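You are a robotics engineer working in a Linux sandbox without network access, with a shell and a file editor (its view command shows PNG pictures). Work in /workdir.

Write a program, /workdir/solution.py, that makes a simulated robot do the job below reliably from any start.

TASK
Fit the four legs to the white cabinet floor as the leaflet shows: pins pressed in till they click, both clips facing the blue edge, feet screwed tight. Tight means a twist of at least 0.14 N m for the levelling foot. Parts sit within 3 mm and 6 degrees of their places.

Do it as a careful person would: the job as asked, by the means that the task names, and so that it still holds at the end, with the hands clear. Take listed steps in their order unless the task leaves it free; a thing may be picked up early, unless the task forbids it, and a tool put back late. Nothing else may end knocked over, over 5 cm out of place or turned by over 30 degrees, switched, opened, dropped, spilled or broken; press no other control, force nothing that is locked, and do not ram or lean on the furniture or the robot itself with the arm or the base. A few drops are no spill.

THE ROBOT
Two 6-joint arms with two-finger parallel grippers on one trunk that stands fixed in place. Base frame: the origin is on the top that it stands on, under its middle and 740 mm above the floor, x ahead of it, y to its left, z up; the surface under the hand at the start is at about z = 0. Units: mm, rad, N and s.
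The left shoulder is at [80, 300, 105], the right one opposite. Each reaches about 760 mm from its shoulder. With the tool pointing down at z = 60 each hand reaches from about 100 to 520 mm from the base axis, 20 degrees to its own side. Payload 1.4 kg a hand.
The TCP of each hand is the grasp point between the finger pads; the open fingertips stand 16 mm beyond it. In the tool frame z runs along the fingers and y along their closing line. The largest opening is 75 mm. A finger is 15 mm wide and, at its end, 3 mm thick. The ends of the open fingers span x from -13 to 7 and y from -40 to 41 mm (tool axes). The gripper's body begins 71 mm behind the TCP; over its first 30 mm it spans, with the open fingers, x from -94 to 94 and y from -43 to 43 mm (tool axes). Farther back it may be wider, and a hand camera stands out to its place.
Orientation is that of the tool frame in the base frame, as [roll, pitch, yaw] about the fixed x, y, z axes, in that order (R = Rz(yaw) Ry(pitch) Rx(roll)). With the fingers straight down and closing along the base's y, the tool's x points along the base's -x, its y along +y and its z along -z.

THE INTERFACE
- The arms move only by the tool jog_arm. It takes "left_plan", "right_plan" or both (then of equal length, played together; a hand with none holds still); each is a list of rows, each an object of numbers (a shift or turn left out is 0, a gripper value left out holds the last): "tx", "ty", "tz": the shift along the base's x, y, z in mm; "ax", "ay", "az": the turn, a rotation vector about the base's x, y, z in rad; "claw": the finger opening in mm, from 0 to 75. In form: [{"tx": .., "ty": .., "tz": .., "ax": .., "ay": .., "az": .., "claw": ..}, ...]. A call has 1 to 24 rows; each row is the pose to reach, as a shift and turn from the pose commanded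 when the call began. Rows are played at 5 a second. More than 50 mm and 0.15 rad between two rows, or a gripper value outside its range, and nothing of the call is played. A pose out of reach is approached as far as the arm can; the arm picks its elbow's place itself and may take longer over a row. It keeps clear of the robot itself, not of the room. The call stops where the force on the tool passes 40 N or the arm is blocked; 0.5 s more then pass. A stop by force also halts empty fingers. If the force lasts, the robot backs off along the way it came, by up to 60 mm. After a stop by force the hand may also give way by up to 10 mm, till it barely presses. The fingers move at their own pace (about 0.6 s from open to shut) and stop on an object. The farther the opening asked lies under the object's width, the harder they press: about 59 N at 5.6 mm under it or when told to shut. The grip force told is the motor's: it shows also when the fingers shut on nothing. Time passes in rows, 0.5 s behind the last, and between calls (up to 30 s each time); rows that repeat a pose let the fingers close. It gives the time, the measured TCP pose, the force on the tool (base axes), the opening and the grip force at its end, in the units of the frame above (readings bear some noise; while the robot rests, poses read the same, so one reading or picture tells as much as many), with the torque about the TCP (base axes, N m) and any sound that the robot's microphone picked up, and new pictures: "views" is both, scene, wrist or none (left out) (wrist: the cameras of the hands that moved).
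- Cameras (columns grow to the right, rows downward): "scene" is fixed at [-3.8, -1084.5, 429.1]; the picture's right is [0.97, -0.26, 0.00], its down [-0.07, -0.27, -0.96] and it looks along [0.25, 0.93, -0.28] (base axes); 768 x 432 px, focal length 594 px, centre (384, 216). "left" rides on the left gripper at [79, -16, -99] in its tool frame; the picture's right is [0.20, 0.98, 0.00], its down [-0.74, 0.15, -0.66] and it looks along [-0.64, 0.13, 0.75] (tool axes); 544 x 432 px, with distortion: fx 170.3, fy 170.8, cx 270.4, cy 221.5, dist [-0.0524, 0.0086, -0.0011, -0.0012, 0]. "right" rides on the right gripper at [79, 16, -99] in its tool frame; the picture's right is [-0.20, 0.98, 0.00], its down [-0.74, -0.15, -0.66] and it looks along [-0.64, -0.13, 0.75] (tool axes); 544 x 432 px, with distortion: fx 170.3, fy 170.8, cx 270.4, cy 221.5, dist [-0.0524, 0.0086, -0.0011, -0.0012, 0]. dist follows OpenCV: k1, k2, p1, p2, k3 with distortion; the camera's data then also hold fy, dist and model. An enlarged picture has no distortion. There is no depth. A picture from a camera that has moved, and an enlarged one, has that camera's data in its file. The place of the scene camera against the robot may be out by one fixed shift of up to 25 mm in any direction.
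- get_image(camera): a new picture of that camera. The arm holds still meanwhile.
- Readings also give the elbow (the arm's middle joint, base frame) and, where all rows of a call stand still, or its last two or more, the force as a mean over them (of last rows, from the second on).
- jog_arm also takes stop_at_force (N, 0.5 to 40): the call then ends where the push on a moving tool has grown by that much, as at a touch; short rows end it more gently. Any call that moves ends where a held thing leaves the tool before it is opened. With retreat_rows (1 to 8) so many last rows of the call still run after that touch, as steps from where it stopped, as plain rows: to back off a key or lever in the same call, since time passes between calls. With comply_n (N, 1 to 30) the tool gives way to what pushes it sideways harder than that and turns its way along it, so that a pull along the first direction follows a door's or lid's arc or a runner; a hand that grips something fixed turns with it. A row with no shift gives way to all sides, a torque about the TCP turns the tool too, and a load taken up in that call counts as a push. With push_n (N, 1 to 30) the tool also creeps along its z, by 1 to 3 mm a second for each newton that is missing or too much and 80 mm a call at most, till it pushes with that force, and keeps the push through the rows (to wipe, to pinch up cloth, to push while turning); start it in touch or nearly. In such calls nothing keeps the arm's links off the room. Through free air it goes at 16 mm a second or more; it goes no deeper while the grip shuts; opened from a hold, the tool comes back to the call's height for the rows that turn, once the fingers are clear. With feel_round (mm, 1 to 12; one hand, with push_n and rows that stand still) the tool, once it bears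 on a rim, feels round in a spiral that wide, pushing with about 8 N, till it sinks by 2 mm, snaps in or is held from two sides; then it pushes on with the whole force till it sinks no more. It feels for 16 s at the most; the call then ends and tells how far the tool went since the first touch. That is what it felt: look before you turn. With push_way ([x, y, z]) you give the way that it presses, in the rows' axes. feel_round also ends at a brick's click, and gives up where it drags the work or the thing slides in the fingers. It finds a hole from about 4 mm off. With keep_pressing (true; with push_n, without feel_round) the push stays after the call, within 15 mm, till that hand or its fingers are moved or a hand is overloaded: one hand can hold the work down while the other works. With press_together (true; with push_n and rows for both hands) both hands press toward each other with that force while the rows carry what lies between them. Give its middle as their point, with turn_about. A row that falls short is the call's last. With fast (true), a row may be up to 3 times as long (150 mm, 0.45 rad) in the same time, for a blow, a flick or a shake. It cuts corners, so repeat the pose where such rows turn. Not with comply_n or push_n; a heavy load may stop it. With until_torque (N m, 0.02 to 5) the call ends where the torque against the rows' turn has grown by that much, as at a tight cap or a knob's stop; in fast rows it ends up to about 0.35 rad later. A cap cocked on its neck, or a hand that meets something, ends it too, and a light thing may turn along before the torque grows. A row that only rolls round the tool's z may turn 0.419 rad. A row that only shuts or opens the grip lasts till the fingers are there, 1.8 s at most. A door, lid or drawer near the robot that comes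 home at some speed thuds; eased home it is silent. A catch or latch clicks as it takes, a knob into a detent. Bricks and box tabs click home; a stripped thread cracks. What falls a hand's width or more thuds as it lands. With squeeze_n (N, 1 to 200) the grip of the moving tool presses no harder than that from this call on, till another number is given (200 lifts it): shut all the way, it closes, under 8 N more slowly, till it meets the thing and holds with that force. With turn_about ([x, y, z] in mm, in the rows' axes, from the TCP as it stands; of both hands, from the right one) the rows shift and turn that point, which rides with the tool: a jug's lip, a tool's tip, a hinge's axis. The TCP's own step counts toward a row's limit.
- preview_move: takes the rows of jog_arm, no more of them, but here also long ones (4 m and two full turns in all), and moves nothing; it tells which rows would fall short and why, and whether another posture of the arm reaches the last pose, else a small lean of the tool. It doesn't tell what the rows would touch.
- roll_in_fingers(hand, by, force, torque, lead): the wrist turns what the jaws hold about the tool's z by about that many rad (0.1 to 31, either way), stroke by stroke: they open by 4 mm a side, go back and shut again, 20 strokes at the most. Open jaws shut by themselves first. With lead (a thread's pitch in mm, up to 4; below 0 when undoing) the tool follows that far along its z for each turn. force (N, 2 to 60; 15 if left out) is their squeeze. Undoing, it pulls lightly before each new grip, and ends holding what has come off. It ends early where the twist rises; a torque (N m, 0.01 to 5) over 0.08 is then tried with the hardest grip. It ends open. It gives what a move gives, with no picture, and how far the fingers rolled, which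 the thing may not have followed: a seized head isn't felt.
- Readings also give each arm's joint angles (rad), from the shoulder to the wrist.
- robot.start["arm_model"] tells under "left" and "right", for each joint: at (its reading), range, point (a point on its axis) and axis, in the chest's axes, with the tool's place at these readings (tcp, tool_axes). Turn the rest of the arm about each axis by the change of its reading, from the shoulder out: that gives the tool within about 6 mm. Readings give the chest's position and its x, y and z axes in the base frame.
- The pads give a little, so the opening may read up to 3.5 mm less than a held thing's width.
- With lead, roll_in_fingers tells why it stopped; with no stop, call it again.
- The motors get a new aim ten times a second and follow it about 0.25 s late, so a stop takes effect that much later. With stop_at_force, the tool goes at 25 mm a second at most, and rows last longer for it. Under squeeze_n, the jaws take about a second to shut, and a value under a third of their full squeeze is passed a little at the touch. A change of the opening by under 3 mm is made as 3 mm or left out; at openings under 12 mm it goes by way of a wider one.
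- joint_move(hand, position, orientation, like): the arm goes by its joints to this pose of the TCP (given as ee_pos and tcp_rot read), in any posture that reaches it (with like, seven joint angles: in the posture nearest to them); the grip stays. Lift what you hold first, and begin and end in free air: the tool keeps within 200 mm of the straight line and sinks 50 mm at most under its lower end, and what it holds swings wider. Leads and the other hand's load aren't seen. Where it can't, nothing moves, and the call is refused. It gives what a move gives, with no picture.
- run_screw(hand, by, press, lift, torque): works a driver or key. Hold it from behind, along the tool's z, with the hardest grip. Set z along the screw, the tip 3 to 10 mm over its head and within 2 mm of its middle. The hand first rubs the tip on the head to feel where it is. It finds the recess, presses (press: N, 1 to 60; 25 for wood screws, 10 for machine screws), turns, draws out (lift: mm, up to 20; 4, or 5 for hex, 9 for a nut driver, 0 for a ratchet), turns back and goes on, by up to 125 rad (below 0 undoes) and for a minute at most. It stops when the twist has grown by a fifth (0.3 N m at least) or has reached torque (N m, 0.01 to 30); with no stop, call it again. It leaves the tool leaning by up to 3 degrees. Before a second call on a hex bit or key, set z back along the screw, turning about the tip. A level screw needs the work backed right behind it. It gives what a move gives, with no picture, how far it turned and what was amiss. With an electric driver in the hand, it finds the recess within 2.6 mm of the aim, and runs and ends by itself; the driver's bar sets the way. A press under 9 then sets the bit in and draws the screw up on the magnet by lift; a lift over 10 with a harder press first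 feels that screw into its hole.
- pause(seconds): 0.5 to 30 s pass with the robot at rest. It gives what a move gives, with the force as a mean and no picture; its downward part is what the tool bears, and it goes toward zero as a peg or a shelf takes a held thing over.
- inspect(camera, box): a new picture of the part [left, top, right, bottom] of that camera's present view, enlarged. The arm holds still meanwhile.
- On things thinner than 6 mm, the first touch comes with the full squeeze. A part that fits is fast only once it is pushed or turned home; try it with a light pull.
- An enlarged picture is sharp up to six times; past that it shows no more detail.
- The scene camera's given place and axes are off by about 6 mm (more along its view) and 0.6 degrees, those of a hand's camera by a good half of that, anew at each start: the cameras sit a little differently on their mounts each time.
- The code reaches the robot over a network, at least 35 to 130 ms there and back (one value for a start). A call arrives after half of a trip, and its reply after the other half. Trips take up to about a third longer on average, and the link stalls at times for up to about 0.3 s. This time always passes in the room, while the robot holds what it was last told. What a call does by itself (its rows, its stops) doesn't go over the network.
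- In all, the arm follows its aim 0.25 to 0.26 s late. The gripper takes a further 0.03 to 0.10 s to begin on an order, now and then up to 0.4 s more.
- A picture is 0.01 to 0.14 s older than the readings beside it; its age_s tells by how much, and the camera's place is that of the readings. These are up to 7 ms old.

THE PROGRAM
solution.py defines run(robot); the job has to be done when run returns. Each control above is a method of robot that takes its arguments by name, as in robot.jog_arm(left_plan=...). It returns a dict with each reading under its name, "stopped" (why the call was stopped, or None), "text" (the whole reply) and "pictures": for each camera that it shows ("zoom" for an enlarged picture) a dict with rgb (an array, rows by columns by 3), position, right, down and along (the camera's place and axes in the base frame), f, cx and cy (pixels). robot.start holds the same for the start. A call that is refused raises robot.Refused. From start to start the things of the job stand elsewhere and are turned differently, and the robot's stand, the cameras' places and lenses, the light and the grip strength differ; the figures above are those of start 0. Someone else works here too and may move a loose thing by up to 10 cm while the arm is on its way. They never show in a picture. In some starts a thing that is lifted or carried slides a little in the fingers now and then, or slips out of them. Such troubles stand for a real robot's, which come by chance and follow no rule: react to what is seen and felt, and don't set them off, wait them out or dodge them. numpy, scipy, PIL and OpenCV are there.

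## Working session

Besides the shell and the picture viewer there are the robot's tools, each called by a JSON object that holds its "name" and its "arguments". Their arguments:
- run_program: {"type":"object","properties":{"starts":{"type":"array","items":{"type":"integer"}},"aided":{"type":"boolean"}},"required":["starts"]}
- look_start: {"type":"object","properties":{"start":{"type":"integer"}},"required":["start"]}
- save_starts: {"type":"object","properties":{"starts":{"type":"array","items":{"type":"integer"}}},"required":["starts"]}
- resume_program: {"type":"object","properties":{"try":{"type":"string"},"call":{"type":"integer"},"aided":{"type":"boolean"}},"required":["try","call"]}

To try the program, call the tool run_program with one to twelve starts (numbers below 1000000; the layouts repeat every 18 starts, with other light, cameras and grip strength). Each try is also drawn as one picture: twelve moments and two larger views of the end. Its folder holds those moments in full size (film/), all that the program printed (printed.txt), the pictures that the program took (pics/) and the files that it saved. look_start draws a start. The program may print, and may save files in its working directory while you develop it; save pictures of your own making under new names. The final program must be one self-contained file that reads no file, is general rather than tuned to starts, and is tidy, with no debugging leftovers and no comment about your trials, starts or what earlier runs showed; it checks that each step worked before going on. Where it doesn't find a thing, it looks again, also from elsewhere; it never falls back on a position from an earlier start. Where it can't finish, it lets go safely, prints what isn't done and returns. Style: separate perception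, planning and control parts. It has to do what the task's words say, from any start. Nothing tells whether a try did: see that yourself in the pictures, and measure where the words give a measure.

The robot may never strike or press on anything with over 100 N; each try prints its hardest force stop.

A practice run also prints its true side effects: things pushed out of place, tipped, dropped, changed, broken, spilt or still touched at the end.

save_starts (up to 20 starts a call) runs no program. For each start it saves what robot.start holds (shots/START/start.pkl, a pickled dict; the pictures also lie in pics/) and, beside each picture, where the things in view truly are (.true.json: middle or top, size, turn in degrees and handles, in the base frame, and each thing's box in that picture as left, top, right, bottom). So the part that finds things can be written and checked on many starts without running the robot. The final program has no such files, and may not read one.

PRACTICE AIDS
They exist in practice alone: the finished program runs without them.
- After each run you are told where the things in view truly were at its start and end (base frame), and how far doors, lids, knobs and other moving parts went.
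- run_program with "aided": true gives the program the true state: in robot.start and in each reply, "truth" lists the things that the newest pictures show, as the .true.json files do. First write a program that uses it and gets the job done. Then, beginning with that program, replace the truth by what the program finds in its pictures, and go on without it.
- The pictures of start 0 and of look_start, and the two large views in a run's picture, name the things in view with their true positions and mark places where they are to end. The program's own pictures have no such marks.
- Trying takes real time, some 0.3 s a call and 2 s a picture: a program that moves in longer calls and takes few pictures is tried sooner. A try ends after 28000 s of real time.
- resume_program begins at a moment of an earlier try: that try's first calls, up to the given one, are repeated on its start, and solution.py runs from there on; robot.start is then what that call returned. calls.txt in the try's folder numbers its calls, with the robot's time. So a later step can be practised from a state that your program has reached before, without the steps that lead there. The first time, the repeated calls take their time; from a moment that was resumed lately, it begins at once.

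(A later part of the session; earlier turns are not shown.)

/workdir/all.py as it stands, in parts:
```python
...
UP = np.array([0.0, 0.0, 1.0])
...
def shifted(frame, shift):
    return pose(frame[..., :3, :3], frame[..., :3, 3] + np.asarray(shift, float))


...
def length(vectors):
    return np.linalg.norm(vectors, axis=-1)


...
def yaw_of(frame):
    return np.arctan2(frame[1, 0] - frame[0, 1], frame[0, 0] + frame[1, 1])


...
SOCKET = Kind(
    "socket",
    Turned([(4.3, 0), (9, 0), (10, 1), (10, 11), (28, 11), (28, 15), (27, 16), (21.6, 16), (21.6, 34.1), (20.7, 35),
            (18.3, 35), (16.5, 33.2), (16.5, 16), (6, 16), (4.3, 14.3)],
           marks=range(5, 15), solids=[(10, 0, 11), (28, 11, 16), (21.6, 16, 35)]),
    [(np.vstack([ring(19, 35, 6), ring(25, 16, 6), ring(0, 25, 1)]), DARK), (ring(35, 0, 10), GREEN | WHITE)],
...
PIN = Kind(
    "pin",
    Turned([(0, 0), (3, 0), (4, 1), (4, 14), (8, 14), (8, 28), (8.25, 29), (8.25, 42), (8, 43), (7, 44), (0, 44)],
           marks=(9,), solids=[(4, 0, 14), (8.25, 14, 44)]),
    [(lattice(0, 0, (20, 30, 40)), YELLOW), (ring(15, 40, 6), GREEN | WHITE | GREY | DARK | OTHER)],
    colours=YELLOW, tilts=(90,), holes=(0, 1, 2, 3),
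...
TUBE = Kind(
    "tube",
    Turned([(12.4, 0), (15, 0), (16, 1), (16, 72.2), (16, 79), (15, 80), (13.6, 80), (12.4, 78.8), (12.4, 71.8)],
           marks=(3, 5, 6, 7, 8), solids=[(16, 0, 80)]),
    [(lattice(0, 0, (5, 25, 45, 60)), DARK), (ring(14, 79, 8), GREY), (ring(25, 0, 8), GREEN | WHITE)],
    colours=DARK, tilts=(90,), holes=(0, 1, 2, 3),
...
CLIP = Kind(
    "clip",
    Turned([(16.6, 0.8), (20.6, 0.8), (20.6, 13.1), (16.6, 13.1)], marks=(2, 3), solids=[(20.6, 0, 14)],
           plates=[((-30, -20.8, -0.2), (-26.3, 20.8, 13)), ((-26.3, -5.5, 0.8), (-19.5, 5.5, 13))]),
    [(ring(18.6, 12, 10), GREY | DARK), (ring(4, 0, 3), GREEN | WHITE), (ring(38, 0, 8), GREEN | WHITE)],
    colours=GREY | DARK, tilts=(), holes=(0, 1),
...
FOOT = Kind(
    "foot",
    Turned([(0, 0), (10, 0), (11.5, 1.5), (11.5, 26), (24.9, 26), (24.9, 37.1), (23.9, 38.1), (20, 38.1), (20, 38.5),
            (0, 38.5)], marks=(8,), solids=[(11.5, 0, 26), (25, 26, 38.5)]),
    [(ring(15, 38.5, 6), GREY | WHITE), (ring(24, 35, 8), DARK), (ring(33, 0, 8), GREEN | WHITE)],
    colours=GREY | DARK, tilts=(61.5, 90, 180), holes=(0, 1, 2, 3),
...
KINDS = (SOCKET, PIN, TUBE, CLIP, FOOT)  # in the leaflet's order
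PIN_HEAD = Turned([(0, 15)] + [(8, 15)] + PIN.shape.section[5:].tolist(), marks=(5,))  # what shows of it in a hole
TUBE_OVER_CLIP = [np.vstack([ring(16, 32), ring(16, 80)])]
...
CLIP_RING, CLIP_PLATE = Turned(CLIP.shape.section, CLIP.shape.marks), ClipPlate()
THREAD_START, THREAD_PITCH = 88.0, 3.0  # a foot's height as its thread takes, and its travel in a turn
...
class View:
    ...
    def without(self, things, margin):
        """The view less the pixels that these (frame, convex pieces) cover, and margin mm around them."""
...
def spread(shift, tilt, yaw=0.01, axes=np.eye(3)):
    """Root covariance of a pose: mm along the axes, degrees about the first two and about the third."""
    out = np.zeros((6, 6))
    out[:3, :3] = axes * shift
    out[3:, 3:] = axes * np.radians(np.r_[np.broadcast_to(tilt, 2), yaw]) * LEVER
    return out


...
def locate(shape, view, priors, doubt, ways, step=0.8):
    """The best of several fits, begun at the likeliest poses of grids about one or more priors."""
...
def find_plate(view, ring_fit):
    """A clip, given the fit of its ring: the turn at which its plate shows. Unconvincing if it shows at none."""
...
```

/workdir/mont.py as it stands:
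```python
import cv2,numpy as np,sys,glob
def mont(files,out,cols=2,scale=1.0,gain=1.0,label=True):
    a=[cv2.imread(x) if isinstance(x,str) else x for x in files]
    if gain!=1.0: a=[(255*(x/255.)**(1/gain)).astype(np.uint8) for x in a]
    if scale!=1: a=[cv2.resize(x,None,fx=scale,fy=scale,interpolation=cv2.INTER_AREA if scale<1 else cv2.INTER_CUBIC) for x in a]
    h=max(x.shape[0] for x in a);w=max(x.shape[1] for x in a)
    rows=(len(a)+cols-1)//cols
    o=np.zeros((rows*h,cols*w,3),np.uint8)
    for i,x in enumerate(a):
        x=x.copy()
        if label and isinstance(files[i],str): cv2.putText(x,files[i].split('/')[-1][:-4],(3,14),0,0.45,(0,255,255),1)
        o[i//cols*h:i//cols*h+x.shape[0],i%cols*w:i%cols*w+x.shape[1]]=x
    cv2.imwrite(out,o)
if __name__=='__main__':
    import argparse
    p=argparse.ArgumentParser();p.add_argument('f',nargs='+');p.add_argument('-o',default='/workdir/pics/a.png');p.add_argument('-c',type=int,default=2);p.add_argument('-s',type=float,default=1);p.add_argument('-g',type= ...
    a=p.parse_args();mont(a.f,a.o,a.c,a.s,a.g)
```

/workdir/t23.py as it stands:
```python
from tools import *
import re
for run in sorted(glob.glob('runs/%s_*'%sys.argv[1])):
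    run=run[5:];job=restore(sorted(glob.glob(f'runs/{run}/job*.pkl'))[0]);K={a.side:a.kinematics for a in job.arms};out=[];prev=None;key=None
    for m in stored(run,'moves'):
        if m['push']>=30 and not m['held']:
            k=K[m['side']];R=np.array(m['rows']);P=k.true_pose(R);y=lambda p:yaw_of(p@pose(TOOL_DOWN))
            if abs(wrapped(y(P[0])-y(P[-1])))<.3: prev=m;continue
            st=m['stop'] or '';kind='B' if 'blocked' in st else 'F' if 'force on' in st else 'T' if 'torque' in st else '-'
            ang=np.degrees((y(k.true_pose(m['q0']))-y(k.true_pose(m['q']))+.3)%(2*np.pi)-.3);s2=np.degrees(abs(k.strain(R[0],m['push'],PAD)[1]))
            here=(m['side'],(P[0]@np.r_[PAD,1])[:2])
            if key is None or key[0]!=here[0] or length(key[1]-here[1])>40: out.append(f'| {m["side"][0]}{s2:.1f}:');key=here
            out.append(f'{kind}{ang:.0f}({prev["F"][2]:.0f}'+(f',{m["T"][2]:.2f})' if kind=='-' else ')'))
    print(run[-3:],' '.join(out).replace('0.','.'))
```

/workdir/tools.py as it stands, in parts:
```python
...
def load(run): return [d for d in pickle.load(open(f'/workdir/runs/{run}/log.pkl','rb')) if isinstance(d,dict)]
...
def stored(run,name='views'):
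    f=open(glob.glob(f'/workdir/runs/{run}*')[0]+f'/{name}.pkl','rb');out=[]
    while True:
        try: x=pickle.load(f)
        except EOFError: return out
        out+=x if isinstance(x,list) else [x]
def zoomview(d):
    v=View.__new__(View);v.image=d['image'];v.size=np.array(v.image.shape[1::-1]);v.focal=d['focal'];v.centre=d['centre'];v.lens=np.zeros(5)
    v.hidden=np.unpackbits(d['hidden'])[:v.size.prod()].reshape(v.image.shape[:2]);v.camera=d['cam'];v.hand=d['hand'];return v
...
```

```bash
cd /workdir && python t23.py 030 | cut -c1-330; n=$(grep -n "carry_out fit clip 0" runs/030_start373/out.txt | head -1 | cut -d: -f1); sed -n "$n,+75p" runs/030_start373/out.txt | cut -c1-200
```

```text
360 | l8.1: -170(27,.03) T48(28) T3(31) | r9.3: -118(28,.23) T21(26) -118(28,.12) -118(28,.13) -118(28,.08) T14(28) T18(30) | l4.6: -179(27,.08) T4(30) T4(25) | r7.0: -179(28,.06) T4(31) T6(27)
362 | l8.7: -138(31,.09) T14(32) T9(30) | l7.4: -169(30,-.01) -168(29,.08) T12(28) T9(29) | l5.6: -179(33,.06) -178(27,.04) T12(28) T10(27) | l3.4: -100(28,.05) -99(31,.11) T5(29) T26(27)
363 | l8.3: -170(30,.05) T56(31) T13(30) | l7.4: -179(27,.11) T7(28) T11(27) | l4.9: -179(26,.11) T8(25) T13(26) | l3.3: -179(27,.11) T10(25) T6(28)
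365 | l7.0: -179(26,.11) T35(25) T12(26) | r9.3: -138(30,.14) T21(29) T12(28) | l3.9: -179(24,.07) T8(26) -179(25,.12) T8(25) T6(24) | r6.7: -179(28,.10) -179(30,.16) T4(28) T5(28)
367 | l7.8: -169(30,.02) T62(29) T5(29) | l8.2: -158(28,.14) T6(29) T33(27) | l3.7: -179(30,.12) T7(26) T5(29) | l4.5: -179(29,.08) T7(26) T5(29)
368 | l8.2: -170(30,.06) T56(30) T14(30) | l7.4: -179(31,.10) T12(30) T10(27) | l4.7: -179(30,.05) T15(29) T5(26) | l3.3: -179(27,.13) T12(31) T11(25)
369 | l8.2: -138(30,.10) T68(28) T8(33) | l9.1: -129(28,-.08) -128(30,.01) T14(28) T8(30) | l4.1: -179(28,.04) T3(27) T6(29) | l5.7: -179(28,.05) T3(26) T4(25)
371 | l8.3: -149(31,.01) T24(30) T14(28) | l7.9: -159(28,.11) T9(28) T12(31) | l4.7: -179(26,.04) T6(28) T5(28) | l3.8: -179(28,.06) T10(26) T3(29)
372 | l6.7: -179(28,.08) T12(27) T8(28) | l7.2: -179(26,.11) T5(27) T5(26) | l2.7: -179(26,.16) T68(27) T29(23) | l3.7: -180(28,.09) T12(27) T5(27)
373 
375 | l8.0: -149(33,-.01) T28(29) T20(30) | l8.0: -158(30,.03) T16(30) T5(30) | l4.1: -179(29,.03) T10(28) T13(32) | l4.1: -179(31,.01) T6(27) T24(29)
376 | l8.2: -149(33,-.01) T53(30) T12(29) | l4.9: -179(29,.05) T8(28) T3(29) | r7.6: -149(30,.00) -148(31,.06) T21(30) T6(30)
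carry_out fit clip 0 [c379 t615 r990]
 fetch clip 0 [c379 t615 r990]
  pick right clip@[ 261.8 -244.3    0.7] lean0q0 [c379 t615 r991]
   ~19 [206.1 423.1 200.9]y40 miss [ 0.7  1.2  1.   0.2 -0.  -0. ] push 0.0 F [-0.4  0.9 -1.4] Tz 0.02 gap 53.7   
   look_down_on [ 261.8 -244.3    0. ] [ 0.2 -0.   2.3  0.8  1.6  0.3] [c380 t622 r997]
    ~9 [ 263.  -243.8  122.3]y-0 miss [ 1.5  0.5 -2.7  0.2  0.2 -0.5] push 0.0 F [1.6 0.3 1.7] Tz -0.04 gap 19.0   
    v120 wide [ 263.  -243.8  122.3]y-0
   check_surroundings view [c382 t624 r1000]
   ~3 [ 261.8 -246.9   56.1]y-5 miss [ 0.3 -2.6  0.8 -0.2 -0.1  0.1] push 0.0 F [-0.5  0.1  0.7] Tz -0.02 gap 59.2   
   v121 clip sup 0.68 n 164 at [ 259.3 -242.2   -0.1] y-6 d [-2.5  2.1 -0.8 -0.2 -0.  -0. ] 0.2s clip:[257, -241] z[0, 14] t0 y-96
   v122 plate sup 0.57 n 41 at [ 259.4 -242.1   -0.1] y-6 d [ 0.   0.1  0.   0.1  0.  -0.1] 0.4s 
   ~4 [ 257.8 -242.    20.4]y-6 miss [-1.1  0.2  1.  -0.1  0.   0.3] push 0.0 F [-0.8  0.   0.5] Tz 0.02 gap 59.2   
   ~1 [ 258.1 -242.    20.1]y-6 miss [-0.8  0.3  0.7  0.1  0.1 -0. ] push 0.0 F [-1.1  0.3  0.6] Tz 0.01 gap 59.2   
   ~1 [ 257.6 -242.7   18.8]y-6 miss [-1.4 -0.5 -0.6 -0.2  0.4 -0. ] push 0.0 F [-0.8 -0.4  0.8] Tz -0.02 gap 59.2   
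   ~1 [ 260.8 -241.4   20.4]y-6 miss [ 1.8  0.8  1.   0.4 -0.3 -0.1] push 0.0 F [-0.8  0.7 -0.7] Tz -0.01 gap 59.2   
   ~1 [ 257.3 -241.6   19.6]y-6 miss [-1.7  0.7  0.2 -0.2  0.4 -0. ] push 0.0 F [0.9 0.3 0.8] Tz 0.01 gap 59.2   
   fingers 0 -> 38.8 50.7N  
   ~4 [ 260.6 -242.6   40.7]y-6 miss [ 1.7 -0.4 -0.7  0.  -0.5 -0.1] push 0.0 F [-1.8 -0.2 -1.8] Tz 0.0 gap 38.8 load z 20.9  
 put_on 0 [c391 t636 r1014]
  enter 0 [c391 t636 r1014]
   low_route [21, 18, 18, 19, 32, 50, 73, 107, 121] 1.3s
   ~24 [228.1 -21.5 137.2]y-4 miss [0.6 0.7 1.4 0.2 0.2 0.3] push 0.0 F [-1.1 -0.7 -0.9] Tz -0.01 gap 38.8 load z 117.4  
   line_up 0 [c393 t643 r1025]
    v123 clip sup 0.69 n 172 at [229.  -22.2 118. ] y-4 d [-1.1 -0.6  0.6 -0.3 -0.2 -0.6] 0.2s clip:[228, -23] z[118, 133] t0 y-94
    v124 tube sup 0.72 n 104 at [192.5 -18.6  22.4]  d [-1.9  0.8 -0.6 -0.  -0.   0. ] 0.2s tube:[197, -19] z[23, 103] t0 y-33
    -> [192.5 -18.6  -0.6]y-4
   ~4 [190.1 -19.8 137.4]y0 miss [-1.1 -1.5  0.1  0.1  0.1 -0.3] push 0.0 F [0.8 0.8 0.5] Tz 0.02 gap 38.8 load z 118.2  
   ~2 [190.7 -18.2 123.5]y1 miss [-0.5  0.1 -0.4 -0.1 -0.2  0.2] push 0.0 F [0.  0.5 0. ] Tz -0.01 gap 38.8 load z 104.2  
   ~1 [192.2 -17.2 124.1]y0 miss [ 1.   1.1  0.2 -0.2  0.1 -0.1] push 0.0 F [-2.2 -0.8 -0.4] Tz 0.0 gap 38.8 load z 104.8  
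   ~1 [191.1 -18.5 123.5]y1 miss [-0.1 -0.2 -0.4  0.1 -0.   0.2] push 0.0 F [ 1.   1.  -0.7] Tz -0.03 gap 38.8 load z 104.2  
   ~5 [191.2 -18.1 111.1]y0 miss [ 0.   0.2  0.2 -0.2 -0.2 -0.1] push 0 F [ 0.5 -0.4 -0.2] Tz -0.02 gap 38.8 load z 91.8  
   -> [192.5 -18.6  -0.6]y-4
  slide_home [192.5 -18.6  -0.6]y-4 41.50 [c399 t651 r1038]
   ~8 [191.  -18.7  61.3]y0 miss [-0.2 -0.4  1.1 -0.3 -0.  -0.1] push 0.0 F [-0.5  0.3  2.5] Tz 0.0 gap 38.8 load z 42.0  
   ~2 [191.5 -19.1  60.3]y0 miss [ 0.3 -0.8  0.1 -0.4 -0.1 -0.1] push 8 F [1.1 0.6 8.3] Tz -0.02 gap 38.8 load z 41.1  
  let_go  [c401 t654 r1047]
   ~2 [190.6 -19.4  61.1]y0 miss [-0.6 -0.   0.8  0.   0.1 -0.1] push 0.0 F [ 0.1  0.5 -0.1] Tz 0.0 gap 38.8   
   fingers 54 -> 53.7 0.0N  
   ~5 [189.8 -21.4  96.3]y0 miss [-0.4 -0.3  0.6 -0.3  0.3  0.1] push 0.0 F [-0.1  0.1 -0.9] Tz -0.02 gap 53.7   
 see_on_leg clip 0 [c404 t658 r1059]
  v125 clip sup 0.17 n 18 at [194.9 -18.8  42.7] y-4 d [0.5 0.6 1.2 0.3 0.1 0. ] 0.1s clip:[190, -20] z[42, 56] t0 y-90
  look_down_on [194.4 -19.4 103. ] [c405 t658 r1060]
   ~6 [196.3 -20.4 159.3]y-40 miss [ 2.2 -0.6  1.3 -0.1 -0.4 -0.2] push 0.0 F [ 0.5  0.  -1.3] Tz 0.03 gap 53.7   
   v126 wide [196.3 -20.4 159.3]y-40
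  v127 clip sup 0.29 n 33 at [195.9 -20.5  35.7] y-4 d [ 1.5 -1.1 -5.8 -0.4  0.8 -0. ] 0.1s clip:[190, -20] z[42, 56] t0 y-90
  look_down_on [194.4 -19.4 103. ] [c408 t661 r1063]
   ~9 [193.4 -19.5 156.5]y60 miss [-0.9  0.3 -1.5  0.2 -0.1 -0. ] push 0.0 F [ 0.3 -1.8 -0.6] Tz -0.01 gap 53.7   
   v128 wide [193.4 -19.5 156.5]y60
  v129 clip sup 0.25 n 32 at [195.2 -20.3  41.2] y-4 d [ 0.8 -0.9 -0.3  0.2 -0.2  0. ] 0.1s clip:[190, -20] z[42, 56] t0 y-90
 begin_search clip [194.4 -19.4   0. ] [c411 t666 r1070]
  discard_views  [c411 t666 r1070]
 recover a clip is not on its leg clip [c411 t666 r1070]
  v130 wide [193.4 -19.5 156.5]y60
  TRUTH socket[211,150,25]t0y-138 tube[196,-20,63]t0y-33 clip[205,150,49]t0y-90 socket[197,-20,25]t0y-123 tube[211,150,63]t0y-156 clip[190,-20,49]t0y-90 socket[367,-33,25]t0y74 tube[379,136,63]t0y49 s
 fetch clip 0 [c412 t666 r1071]
  take_stock  [c412 t666 r1071]
   visit [194.4 -19.4   0. ] [c412 t666 r1071]
    look_down_on [194.4 -19.4   0. ] [c412 t666 r1071]
     ~3 [193.6 -18.3 149.1]y120 miss [-0.7  1.5 -0.9  0.2  0.2 -0.2] push 0.0 F [1.5 0.7 0.5] Tz -0.01 gap 53.7   
     v131 wide [193.6 -18.3 149.1]y120
   proposals clip 156,-12 172,-52 340,156 44,-16 176,124 212,68 324,-24 212,28 44,24 484,-36 344,192 224,-56 0.2s
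   examine clip [156. -12.  18.] [c414 t670 r1075]
    visit [156. -12.  18.] [c414 t670 r1075]
     look_down_on [156. -12.  18.] [c414 t670 r1075]
      ~2 [155.1 -13.3 151.4]y100 miss [-0.8 -0.9  1.4 -0.5 -0.1  0.2] push 0.0 F [-0.3 -0.6 -1.2] Tz -0.01 gap 53.7   
      v132 wide [155.1 -13.3 151.4]y100
    v133 clip sup 0.17 n 17 at [176.1 -16.   17.9] y0 d [20.1 -4.  -0.1 -0.   0.1  0. ] 0.3s clip:[190, -20] z[42, 56] t0 y-90
   examine clip [172. -52.  18.] [c417 t672 r1079]
    v134 clip sup 0.15 n 26 at [173.7 -50.6  17.6] y-0 d [ 1.7  1.4 -0.4  0.1 -0.  -0. ] 0.3s clip:[190, -20] z[42, 56] t0 y-90
   examine clip [340. 156.  18.] [c418 t672 r1080]
    visit [340. 156.  18.] [c418 t672 r1080]
     ~19 [ 205.8 -421.7  200.5]y-40 miss [ 0.6  0.3  0.6 -0.4 -0.3 -0.1] push 0.0 F [1.5 0.  1.2] Tz 0.01 gap 53.7   
     look_down_on [340. 156.  18.] [c419 t678 r1085]
      ~11 [327.  166.6 125.4]y-40 miss [ 1.5 -1.6  0.4 -0.   0.1  0.4] push 0.0 F [-1.6 -0.5 -1. ] Tz 0.02 gap 53.7   
      v135 wide [327.  166.6 125.4]y-40
    v136 clip sup 0.07 n 13 at [347.3 172.3  18.2] y-0 d [ 5.3  0.3  0.2 -0.1 -0.  -0. ] 0.4s clip:[205, 150] z[42, 56] t0 y-90
```

```bash
cd /workdir && cat sv.py; grep -n -A4 "see_on_leg clip" runs/030_start373/out.txt | cut -c1-150 | head -20; python sv.py 030_start373 117,118,123,125,127,129 3 0.8
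```

```text
import sys,glob
from mont import mont
run=glob.glob(f'/workdir/runs/{sys.argv[1]}*')[0];ns=[]
for a in sys.argv[2].split(','):
    ns+=list(range(int(a.split('-')[0]),int(a.split('-')[-1])+1))
import os
mont([f for f in [f'{run}/v{n:03d}.jpg' for n in ns] if os.path.exists(f)],'/workdir/pics/a.png',int(sys.argv[3]) if len(sys.argv)>3 else 3,float(sys.argv[4]) if len(sys.argv)>4 else .8,label=False)
646: see_on_leg clip 1 [c378 t615 r989]
647-  v118 clip sup 0.56 n 62 at [206.3 150.6  42.1] y-4 d [ 0.   0.4  0.6 -0.2  0.5 -0. ] 0.1s clip:[205, 150] z[42, 56] t0 y-90
648-  v119 plate sup 0.79 n 57 at [206.2 150.5  42.4] y-0 d [-0.1 -0.1  0.3  0.5 -0.3  4. ] 0.4s 
649-  -> [206.4 150.6  42.1]y-0
650-carry_out fit clip 0 [c379 t615 r990]
--
689: see_on_leg clip 0 [c404 t658 r1059]
690-  v125 clip sup 0.17 n 18 at [194.9 -18.8  42.7] y-4 d [0.5 0.6 1.2 0.3 0.1 0. ] 0.1s clip:[190, -20] z[42, 56] t0 y-90
691-  look_down_on [194.4 -19.4 103. ] [c405 t658 r1060]
692-   ~6 [196.3 -20.4 159.3]y-40 miss [ 2.2 -0.6  1.3 -0.1 -0.4 -0.2] push 0.0 F [ 0.5  0.  -1.3] Tz 0.03 gap 53.7   
693-   v126 wide [196.3 -20.4 159.3]y-40
```

View /workdir/pics/a.png

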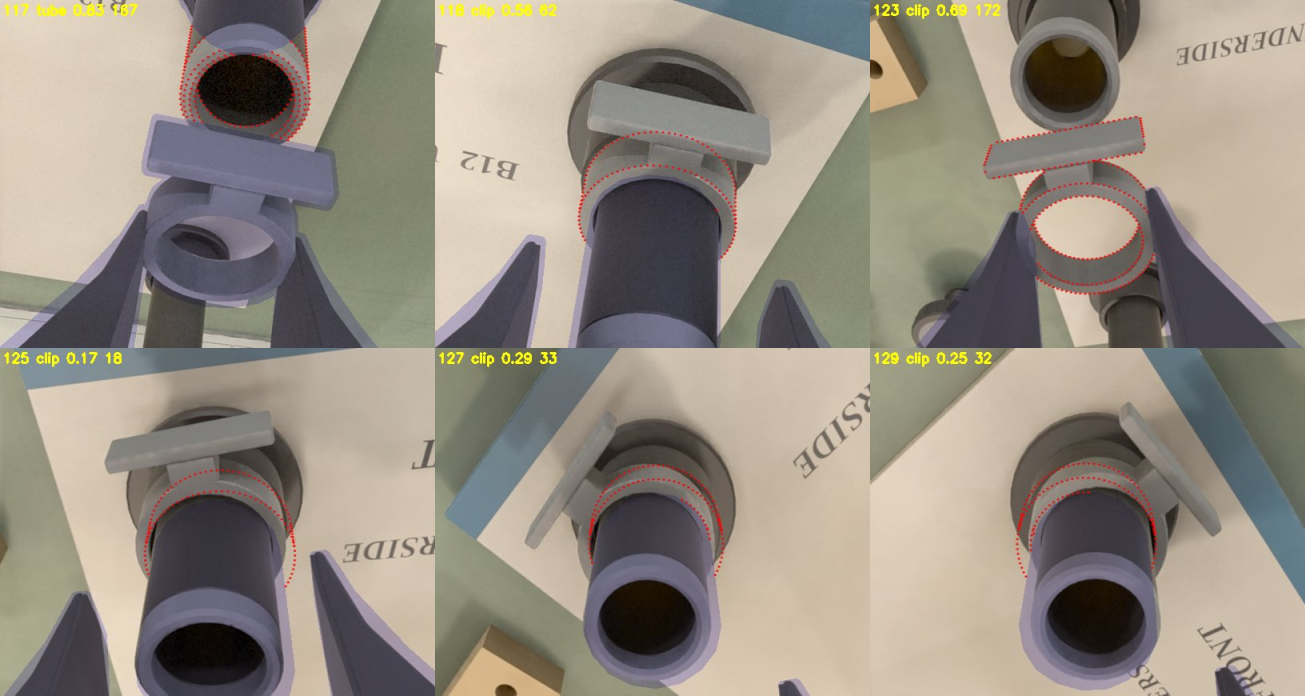

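```bash
cd /workdir && cat tools.py && cat > t25.py <<'EOF'
from tools import *
import re,collections
S=collections.defaultdict(list)
for run in sorted(glob.glob('runs/029_*')+glob.glob('runs/030_*')):
    L=open(run+'/out.txt').read().split('\n');ctx=None
    for l in L:
        m=re.match(r'\s*(see_on_leg|line_up|straighten|pick|carry_out|take_stock)\b ?(\w*)',l)
        if m: ctx=m.group(1);ind=len(l)-len(l.lstrip())
        m=re.match(r'\s*v(\d+) (\w+) sup ([\d.]+) n (\d+) at .* d \[([^\]]*)\]',l)
        if m and ctx in('see_on_leg','line_up'):
            d=np.array(m.group(5).split(),float);S[ctx,m.group(2)].append((length(d[:2]),d[2],float(m.group(3)),int(m.group(4)),run[-12:],m.group(1)))
for k,v in S.items():
    a=np.array([x[:4] for x in v]);print(k,len(v),'lat',np.percentile(a[:,0],[50,90,100]).round(1),'sup',np.percentile(a[:,2],[0,5,50]).round(2).tolist(),'n',np.percentile(a[:,3],[0,5,50]),[ (x[4][-3:],x[5],x[2],round(x[0],1)) for x in sorted(v,key=lambda x:x[2])[:4]])
EOF
python t25.py
```

```text
import pickle,sys,time,glob,json
exec(compile(''.join(open(f).read() for f in sorted(glob.glob('/workdir/src/[1-9]*.py'))),'/workdir/all.py','exec'));open('/workdir/all.py','w').write(''.join(open(f).read() for f in sorted(glob.glob('/workdir/src/[1-9]*.py'))))
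from mont import mont
np.set_printoptions(precision=2,suppress=True,linewidth=190,legacy='1.25')
NM={'socket':'leg socket','pin':'locking pin','tube':'leg tube','clip':'toe kick clip','foot':'levelling foot'}
def draw(view,items,label='',gain=1.6,up=1):
    im=(255*(view.image/255)**(1/gain)).astype(np.uint8)[...,::-1].copy()
    im[view.hidden>0]=im[view.hidden>0]*[1,.85,.85]
    im=cv2.resize(im,None,fx=up,fy=up,interpolation=cv2.INTER_CUBIC)
    for shape,frame,col in items:
        for u in view.outline(shape,frame)[1]: cv2.circle(im,tuple(int(round(v*16)) for v in (u+.5)*up-.5),14,col,-1,cv2.LINE_AA,4)
    cv2.putText(im,label,(3,20),0,.6,(0,255,255),2);return im
def load(run): return [d for d in pickle.load(open(f'/workdir/runs/{run}/log.pkl','rb')) if isinstance(d,dict)]
def start_of(n): return pickle.load(open(f'/workdir/shots/{n%18}/start.pkl','rb'))
def stored(run,name='views'):
    f=open(glob.glob(f'/workdir/runs/{run}*')[0]+f'/{name}.pkl','rb');out=[]
    while True:
        try: x=pickle.load(f)
        except EOFError: return out
        out+=x if isinstance(x,list) else [x]
def zoomview(d):
    v=View.__new__(View);v.image=d['image'];v.size=np.array(v.image.shape[1::-1]);v.focal=d['focal'];v.centre=d['centre'];v.lens=np.zeros(5)
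    v.hidden=np.unpackbits(d['hidden'])[:v.size.prod()].reshape(v.image.shape[:2]);v.camera=d['cam'];v.hand=d['hand'];return v
def restore(path):
    class U(pickle.Unpickler):
        def persistent_load(s,i):
            a,b=i.split(':');return globals()[b] if a=='class' else next(k for k in KINDS if k.name==b)
    job=U(open(path,'rb')).load()
    return job
('line_up', 'socket') 292 lat [0.9 1.7 3.1] sup [0.55, 0.64, 0.74] n [285. 334. 398.] [('315', '100', 0.55, 0.9), ('363', '067', 0.59, 0.7), ('322', '095', 0.6, 1.5), ('360', '088', 0.6, 1.9)]
('line_up', 'hole') 100 lat [1.1 1.7 2.9] sup [0.58, 0.62, 0.81] n [51.   53.95 62.5 ] [('306', '056', 0.58, 0.8), ('306', '061', 0.59, 2.9), ('373', '052', 0.6, 0.9), ('315', '059', 0.61, 1.0)]
('see_on_leg', 'socket') 96 lat [0.9 1.7 2.1] sup [0.59, 0.66, 0.72] n [394.   431.75 476.  ] [('322', '059', 0.59, 1.0), ('363', '048', 0.62, 1.4), ('363', '058', 0.62, 1.5), ('320', '063', 0.64, 1.6)]
('line_up', 'pin') 96 lat [0.9 1.7 3.4] sup [0.64, 0.71, 0.78] n [63. 66. 77.] [('360', '097', 0.64, 1.1), ('363', '066', 0.68, 0.6), ('363', '081', 0.68, 1.1), ('363', '071', 0.69, 0.7)]
('see_on_leg', 'pin') 96 lat [1.4 2.1 2.8] sup [0.63, 0.73, 0.83] n [ 98. 116. 134.] [('322', '081', 0.63, 0.9), ('376', '077', 0.66, 0.8), ('315', '086', 0.7, 0.7), ('369', '121', 0.71, 0.1)]
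('line_up', 'tube') 237 lat [0.9 1.9 3.4] sup [0.37, 0.7, 0.81] n [ 67.  87. 179.] [('311', '119', 0.37, 0.7), ('322', '094', 0.58, 1.7), ('365', '154', 0.62, 3.0), ('315', '140', 0.65, 1.4)]
('see_on_leg', 'tube') 96 lat [1.3 2.1 3.5] sup [0.62, 0.66, 0.74] n [219.  240.5 284.5] [('310', '091', 0.62, 0.7), ('315', '101', 0.62, 1.7), ('363', '098', 0.62, 1.7), ('362', '098', 0.64, 1.7)]
('line_up', 'clip') 48 lat [0.6 1.2 1.8] sup [0.64, 0.65, 0.74] n [145.   153.35 184.5 ] [('322', '117', 0.64, 0.4), ('306', '125', 0.65, 1.0), ('315', '120', 0.65, 0.6), ('360', '124', 0.65, 1.8)]
('see_on_leg', 'clip') 135 lat [0.9 1.8 2.6] sup [0.17, 0.48, 0.66] n [18. 56. 71.] [('373', '125', 0.17, 0.8), ('373', '129', 0.25, 1.2), ('319', '122', 0.29, 1.5), ('373', '127', 0.29, 1.9)]
('see_on_leg', 'plate') 131 lat [0.3 0.4 0.9] sup [0.47, 0.56, 0.81] n [11. 26. 39.] [('369', '233', 0.47, 0.1), ('306', '182', 0.5, 0.2), ('363', '147', 0.5, 0.5), ('365', '162', 0.5, 0.1)]
('line_up', 'foot') 94 lat [0.6 1.4 3.5] sup [0.24, 0.65, 0.79] n [ 41.   115.65 137.  ] [('323', '137', 0.24, 1.8), ('323', '117', 0.31, 1.6), ('306', '131', 0.61, 2.0), ('376', '142', 0.63, 0.7)]
('see_on_leg', 'foot') 279 lat [1.4 2.4 4.5] sup [0.19, 0.75, 0.83] n [ 41.  158.9 169. ] [('376', '155', 0.19, 2.5), ('311', '168', 0.65, 1.6), ('376', '134', 0.66, 1.4), ('311', '167', 0.67, 0.7)]
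```

```bash
cd /workdir && cat > t26.py <<'EOF'
# collect the on-leg views of 029/030 in one file
from tools import *
import re
out=[]
for run in sorted(glob.glob('runs/029_*')+glob.glob('runs/030_*')):
    L=open(run+'/out.txt').read().split('\n');ctx=None;want={}
    for l in L:
        m=re.match(r'\s*(see_on_leg|line_up|straighten|pick|carry_out|take_stock)\b ?(\w*)',l)
        if m: ctx=m.group(1);arg=m.group(2)
        m=re.match(r'\s*v(\d+) (\w+) sup',l)
        if m and ctx=='see_on_leg' and m.group(2)!='plate': want[int(m.group(1))]=arg
    for d in stored(run[5:]):
        if d['n'] in want:
            d['run']=run[-3:];d['arg']=want[d['n']];d['image']=cv2.imencode('.png',d['image'])[1];out.append(d)
pickle.dump(out,open('tmp/onleg.pkl','wb'));print(len(out))
EOF
python t26.py; ls -la tmp/onleg.pkl
cat > t27.py <<'EOF'
from tools import *
V=[d for d in pickle.load(open('tmp/onleg.pkl','rb')) if d['name']=='clip']
rng=np.random.default_rng(0)
def clipfit(view,near,reach): return find_plate(view, locate(CLIP_RING, view, near, spread([max(1,reach*.7)]*2+[4], 1), np.eye(6)[:3] * [[reach], [reach], [4]]))
rows=[]
for d in V[int(sys.argv[1])::2]:
    d['image']=cv2.imdecode(d['image'],1);v=zoomview(d);p=d['prior'];a=rng.uniform(0,6.3);off=np.array([np.cos(a),np.sin(a),0])*2.0
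    T=[x for x in d['truth'] if x['name']=='toe kick clip'];B=[x for x in d['truth'] if x['name']=='cabinet floor']
    r=[]
    for reach,o in (.8,0),(2.4,0),(4.8,0),(.8,1),(2.4,1),(4.8,1):
        f=clipfit(v,shifted(p,off*o),reach);r.append((f.support>.4 and f.count>40,f.support,np.degrees(yaw_of(f.frame)),*f.frame[:3,3]))
    rows.append((d['run'],d['n'],d['arg'],np.array(r,float)))
pickle.dump(rows,open(f'tmp/t27_{sys.argv[1]}.pkl','wb'))
EOF
(OMP_NUM_THREADS=1 python t27.py 0 & OMP_NUM_THREADS=1 python t27.py 1; wait); python - <<'EOF'
import pickle,numpy as np
np.set_printoptions(precision=2,suppress=True,linewidth=190)
R=pickle.load(open('/workdir/tmp/t27_0.pkl','rb'))+pickle.load(open('/workdir/tmp/t27_1.pkl','rb'))
for arg in 'clip','foot':
    A=np.array([r[3] for r in R if r[2]==arg]);print(arg,len(A));best=A[np.arange(len(A)),A[:,:,1].argmax(1)]
    for j in range(6):
        ok=A[:,j,0]>0;e=np.abs(A[ok,j,2:]-best[ok,2:]);print(j,'ok',ok.sum(),'sup5%',np.percentile(A[ok,j,1],5).round(2),'err yaw,x,y,z 95%',np.percentile(e,95,axis=0),'max',e.max(0))
EOF
```

```text
702
-rw-r--r-- 1 agent agent 226068642 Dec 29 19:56 tmp/onleg.pkl
clip 53
0 ok 47 sup5% 0.64 err yaw,x,y,z 95% [0.11 0.1  0.04 0.17] max [0.46 0.23 0.41 0.36]
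1 ok 51 sup5% 0.63 err yaw,x,y,z 95% [0.11 0.07 0.05 0.22] max [0.5  0.19 0.24 0.42]
2 ok 51 sup5% 0.63 err yaw,x,y,z 95% [0.11 0.07 0.05 0.22] max [0.49 0.2  0.24 0.43]
3 ok 37 sup5% 0.61 err yaw,x,y,z 95% [0.23 0.13 0.11 0.38] max [4.17 1.48 0.44 0.49]
4 ok 49 sup5% 0.65 err yaw,x,y,z 95% [0.08 0.07 0.04 0.18] max [0.36 0.16 0.24 0.43]
5 ok 51 sup5% 0.63 err yaw,x,y,z 95% [0.08 0.05 0.05 0.22] max [0.45 0.2  0.24 0.44]
foot 82
0 ok 82 sup5% 0.59 err yaw,x,y,z 95% [0.27 0.05 0.12 0.46] max [1.73 0.34 0.43 1.52]
1 ok 81 sup5% 0.59 err yaw,x,y,z 95% [0.49 0.3  0.36 0.79] max [2.31 0.55 0.95 3.2 ]
2 ok 82 sup5% 0.59 err yaw,x,y,z 95% [0.41 0.14 0.3  0.46] max [2.31 0.55 0.96 3.23]
3 ok 57 sup5% 0.55 err yaw,x,y,z 95% [0.8  0.12 0.68 2.68] max [8.07 0.57 1.51 4.63]
4 ok 80 sup5% 0.59 err yaw,x,y,z 95% [0.3  0.03 0.1  0.56] max [1.13 0.11 0.75 2.66]
5 ok 78 sup5% 0.58 err yaw,x,y,z 95% [0.39 0.09 0.39 0.42] max [1.13 0.63 0.75 2.66]
```

```bash
cd /workdir && python - <<'EOF'
import pickle,numpy as np
np.set_printoptions(precision=2,suppress=True,linewidth=190)
R=pickle.load(open('/workdir/tmp/t27_0.pkl','rb'))+pickle.load(open('/workdir/tmp/t27_1.pkl','rb'))
for r in R:
    A=r[3]
    if A[[1,2,4,5],0].min()==0 or np.ptp(A[[1,2,4,5],2])>1: print(r[:3],A[:,1],A[:,2])
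EOF
python sv.py 030_start376 153-158 3 0.8
```

```text
('319', 167, 'foot') [0.72 0.72 0.73 0.74 0.67 0.  ] [1.19 1.18 1.18 1.1  0.81 1.4 ]
('365', 164, 'foot') [0.73 0.72 0.73 0.22 0.22 0.22] [-4.51 -4.52 -4.51  3.72  3.72  3.72]
('369', 232, 'foot') [0.52 0.44 0.44 0.51 0.52 0.52] [-5.55 -7.83 -7.83 -5.5  -5.53 -5.53]
('373', 125, 'clip') [0.17 0.68 0.68 0.19 0.38 0.68] [-3.99 -0.13 -0.13 -3.99 -3.99 -0.13]
('311', 138, 'clip') [0.  0.  0.  0.2 0.  0. ] [8.63 8.63 8.61 3.87 8.61 8.65]
('316', 163, 'foot') [0.6  0.   0.6  0.18 0.6  0.  ] [6.52 4.74 6.53 4.23 6.53 4.71]
('365', 118, 'clip') [0. 0. 0. 0. 0. 0.] [7.99 8.23 8.23 8.2  8.22 8.23]
('367', 156, 'foot') [0.59 0.59 0.6  0.56 0.   0.6 ] [2.02 2.01 2.41 1.94 0.44 2.41]
('373', 127, 'clip') [0.29 0.61 0.61 0.29 0.27 0.61] [-3.99  0.4   0.38 -3.99 -3.99  0.39]
('376', 161, 'foot') [0.67 0.65 0.65 0.32 0.69 0.  ] [12.17 11.47 11.46  6.18 12.44 15.63]
```

View /workdir/pics/a.png

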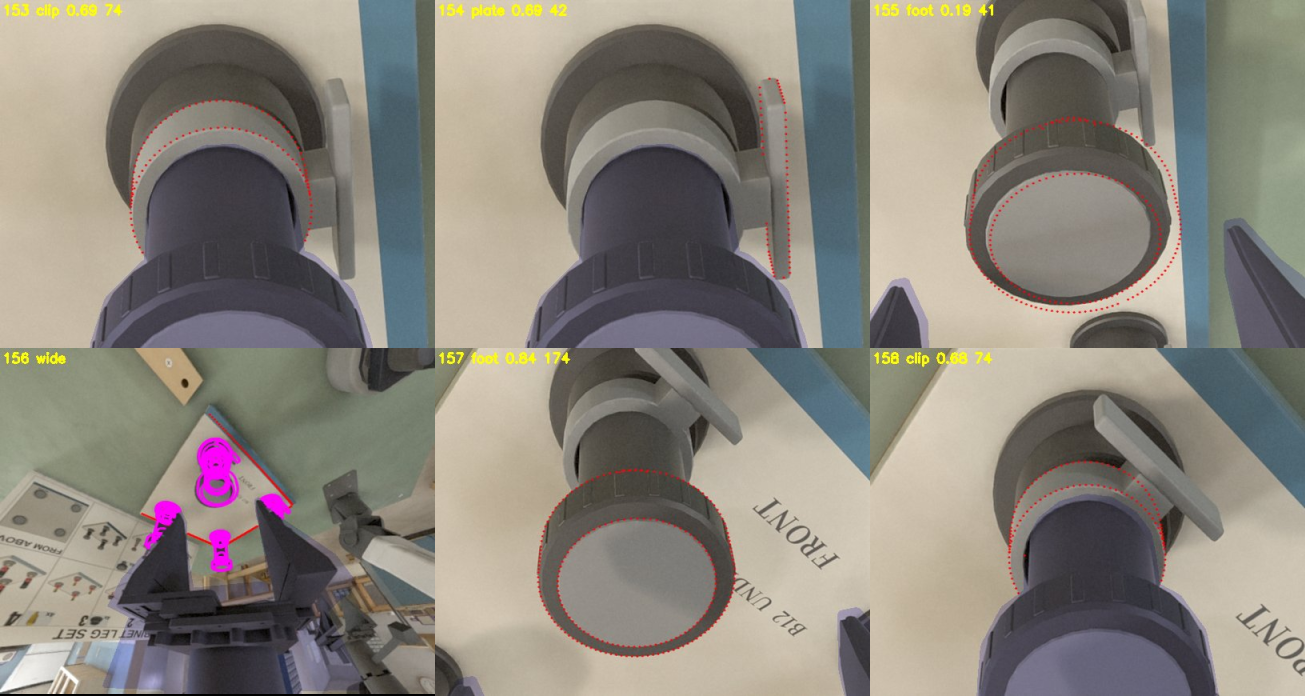

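```bash
cd /workdir && cat > t28.py <<'EOF'
from tools import *
import collections
V=pickle.load(open('tmp/onleg.pkl','rb'));K={k.name:k for k in KINDS}
rng=np.random.default_rng(0)
def onleg(kind,view,near,reach):
    ways=np.eye(6)[:3]*[[reach],[reach],[4 if kind is CLIP else 10]]
    fit=locate({PIN:PIN_HEAD,CLIP:CLIP_RING}.get(kind,kind.shape),view,near,spread([.7*reach,.7*reach,4 if kind is CLIP else 8],1),ways)
    return find_plate(view,fit) if kind is CLIP else fit
S=collections.defaultdict(list)
for d in V[int(sys.argv[1])::6]:
    d['image']=cv2.imdecode(d['image'],1);v=zoomview(d);p=d['prior'];kind=K[d['name']];a=rng.uniform(0,6.3);off=np.array([np.cos(a),np.sin(a),0])
    for reach in 4.8,8:
        t=time.time();f=onleg(kind,v,shifted(p,off*(reach-2.5)),reach);S['there',kind.name,reach].append((f.support,f.count,length(f.frame[:3,3]-d['frame'][:3,3]),time.time()-t))
        for other in {SOCKET:[PIN,TUBE],TUBE:[CLIP,FOOT]}.get(kind,[]):
            q=shifted(p,UP*((THREAD_START if other is FOOT else other.seat)-p[2,3]));w=v.without([(p,TUBE_OVER_CLIP)],1) if other is CLIP else v
            f=onleg(other,w,q,reach);S['absent',other.name,reach].append((f.support,f.count,0,0))
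pickle.dump(dict(S),open(f'tmp/t28_{sys.argv[1]}.pkl','wb'))
EOF
(OMP_NUM_THREADS=1 python t28.py 0 & OMP_NUM_THREADS=1 python t28.py 1; wait); cat > t28b.py <<'EOF'
import pickle,numpy as np
np.set_printoptions(precision=2,suppress=True,linewidth=190)
A,B=[pickle.load(open(f'/workdir/tmp/t28_{i}.pkl','rb')) for i in (0,1)]
for k in sorted(set(A)|set(B)):
    a=np.array(A.get(k,[])+B.get(k,[]));ok=(a[:,0]>.4)&(a[:,1]>40)
    print(k,len(a),'ok',ok.sum(),'sup',np.percentile(a[:,0],[0,50,95,100]),'n',np.percentile(a[:,1],[0,100]),'err',a[ok,2].max(initial=0).round(2),'t',a[:,3].mean().round(2))
EOF
python t28b.py
```

```text
('absent', 'clip', 4.8) 33 ok 6 sup [0.   0.31 0.43 0.44] n [ 0.   62.95] err 0.0 t 0.0
('absent', 'clip', 8) 33 ok 5 sup [0.   0.3  0.43 0.43] n [ 0.   60.69] err 0.0 t 0.0
('absent', 'foot', 4.8) 33 ok 0 sup [0.06 0.21 0.28 0.33] n [ 7.84 29.09] err 0.0 t 0.0
('absent', 'foot', 8) 33 ok 0 sup [0.05 0.2  0.27 0.32] n [ 6.65 28.38] err 0.0 t 0.0
('absent', 'pin', 4.8) 32 ok 0 sup [0.11 0.15 0.24 0.25] n [16.75 39.46] err 0.0 t 0.0
('absent', 'pin', 8) 32 ok 0 sup [0.13 0.18 0.24 0.25] n [21.5  41.04] err 0.0 t 0.0
('absent', 'tube', 4.8) 32 ok 0 sup [0.08 0.12 0.38 0.42] n [17.12 39.83] err 0.0 t 0.0
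('absent', 'tube', 8) 32 ok 0 sup [0.09 0.13 0.32 0.4 ] n [19.66 41.29] err 0.0 t 0.0
('there', 'clip', 4.8) 41 ok 39 sup [0.   0.68 0.75 0.76] n [  0.   142.17] err 3.42 t 0.37
('there', 'clip', 8) 41 ok 41 sup [0.52 0.68 0.75 0.76] n [ 76.81 142.17] err 2.9 t 0.41
('there', 'foot', 4.8) 97 ok 97 sup [0.65 0.84 0.88 0.91] n [144.21 185.  ] err 0.18 t 0.24
('there', 'foot', 8) 97 ok 97 sup [0.65 0.84 0.88 0.91] n [143.66 185.41] err 0.17 t 0.45
('there', 'pin', 4.8) 31 ok 31 sup [0.68 0.82 0.88 0.9 ] n [108.17 143.64] err 0.18 t 0.21
('there', 'pin', 8) 31 ok 31 sup [0.73 0.82 0.88 0.9 ] n [117.42 143.65] err 0.05 t 0.37
('there', 'socket', 4.8) 32 ok 32 sup [0.59 0.71 0.77 0.78] n [393.75 517.86] err 0.0 t 0.25
('there', 'socket', 8) 32 ok 32 sup [0.59 0.71 0.77 0.78] n [393.7  517.86] err 0.0 t 0.4
('there', 'tube', 4.8) 33 ok 33 sup [0.63 0.75 0.8  0.84] n [227.3  331.69] err 0.07 t 0.22
('there', 'tube', 8) 33 ok 33 sup [0.62 0.75 0.8  0.84] n [226.31 331.7 ] err 0.07 t 0.37
```

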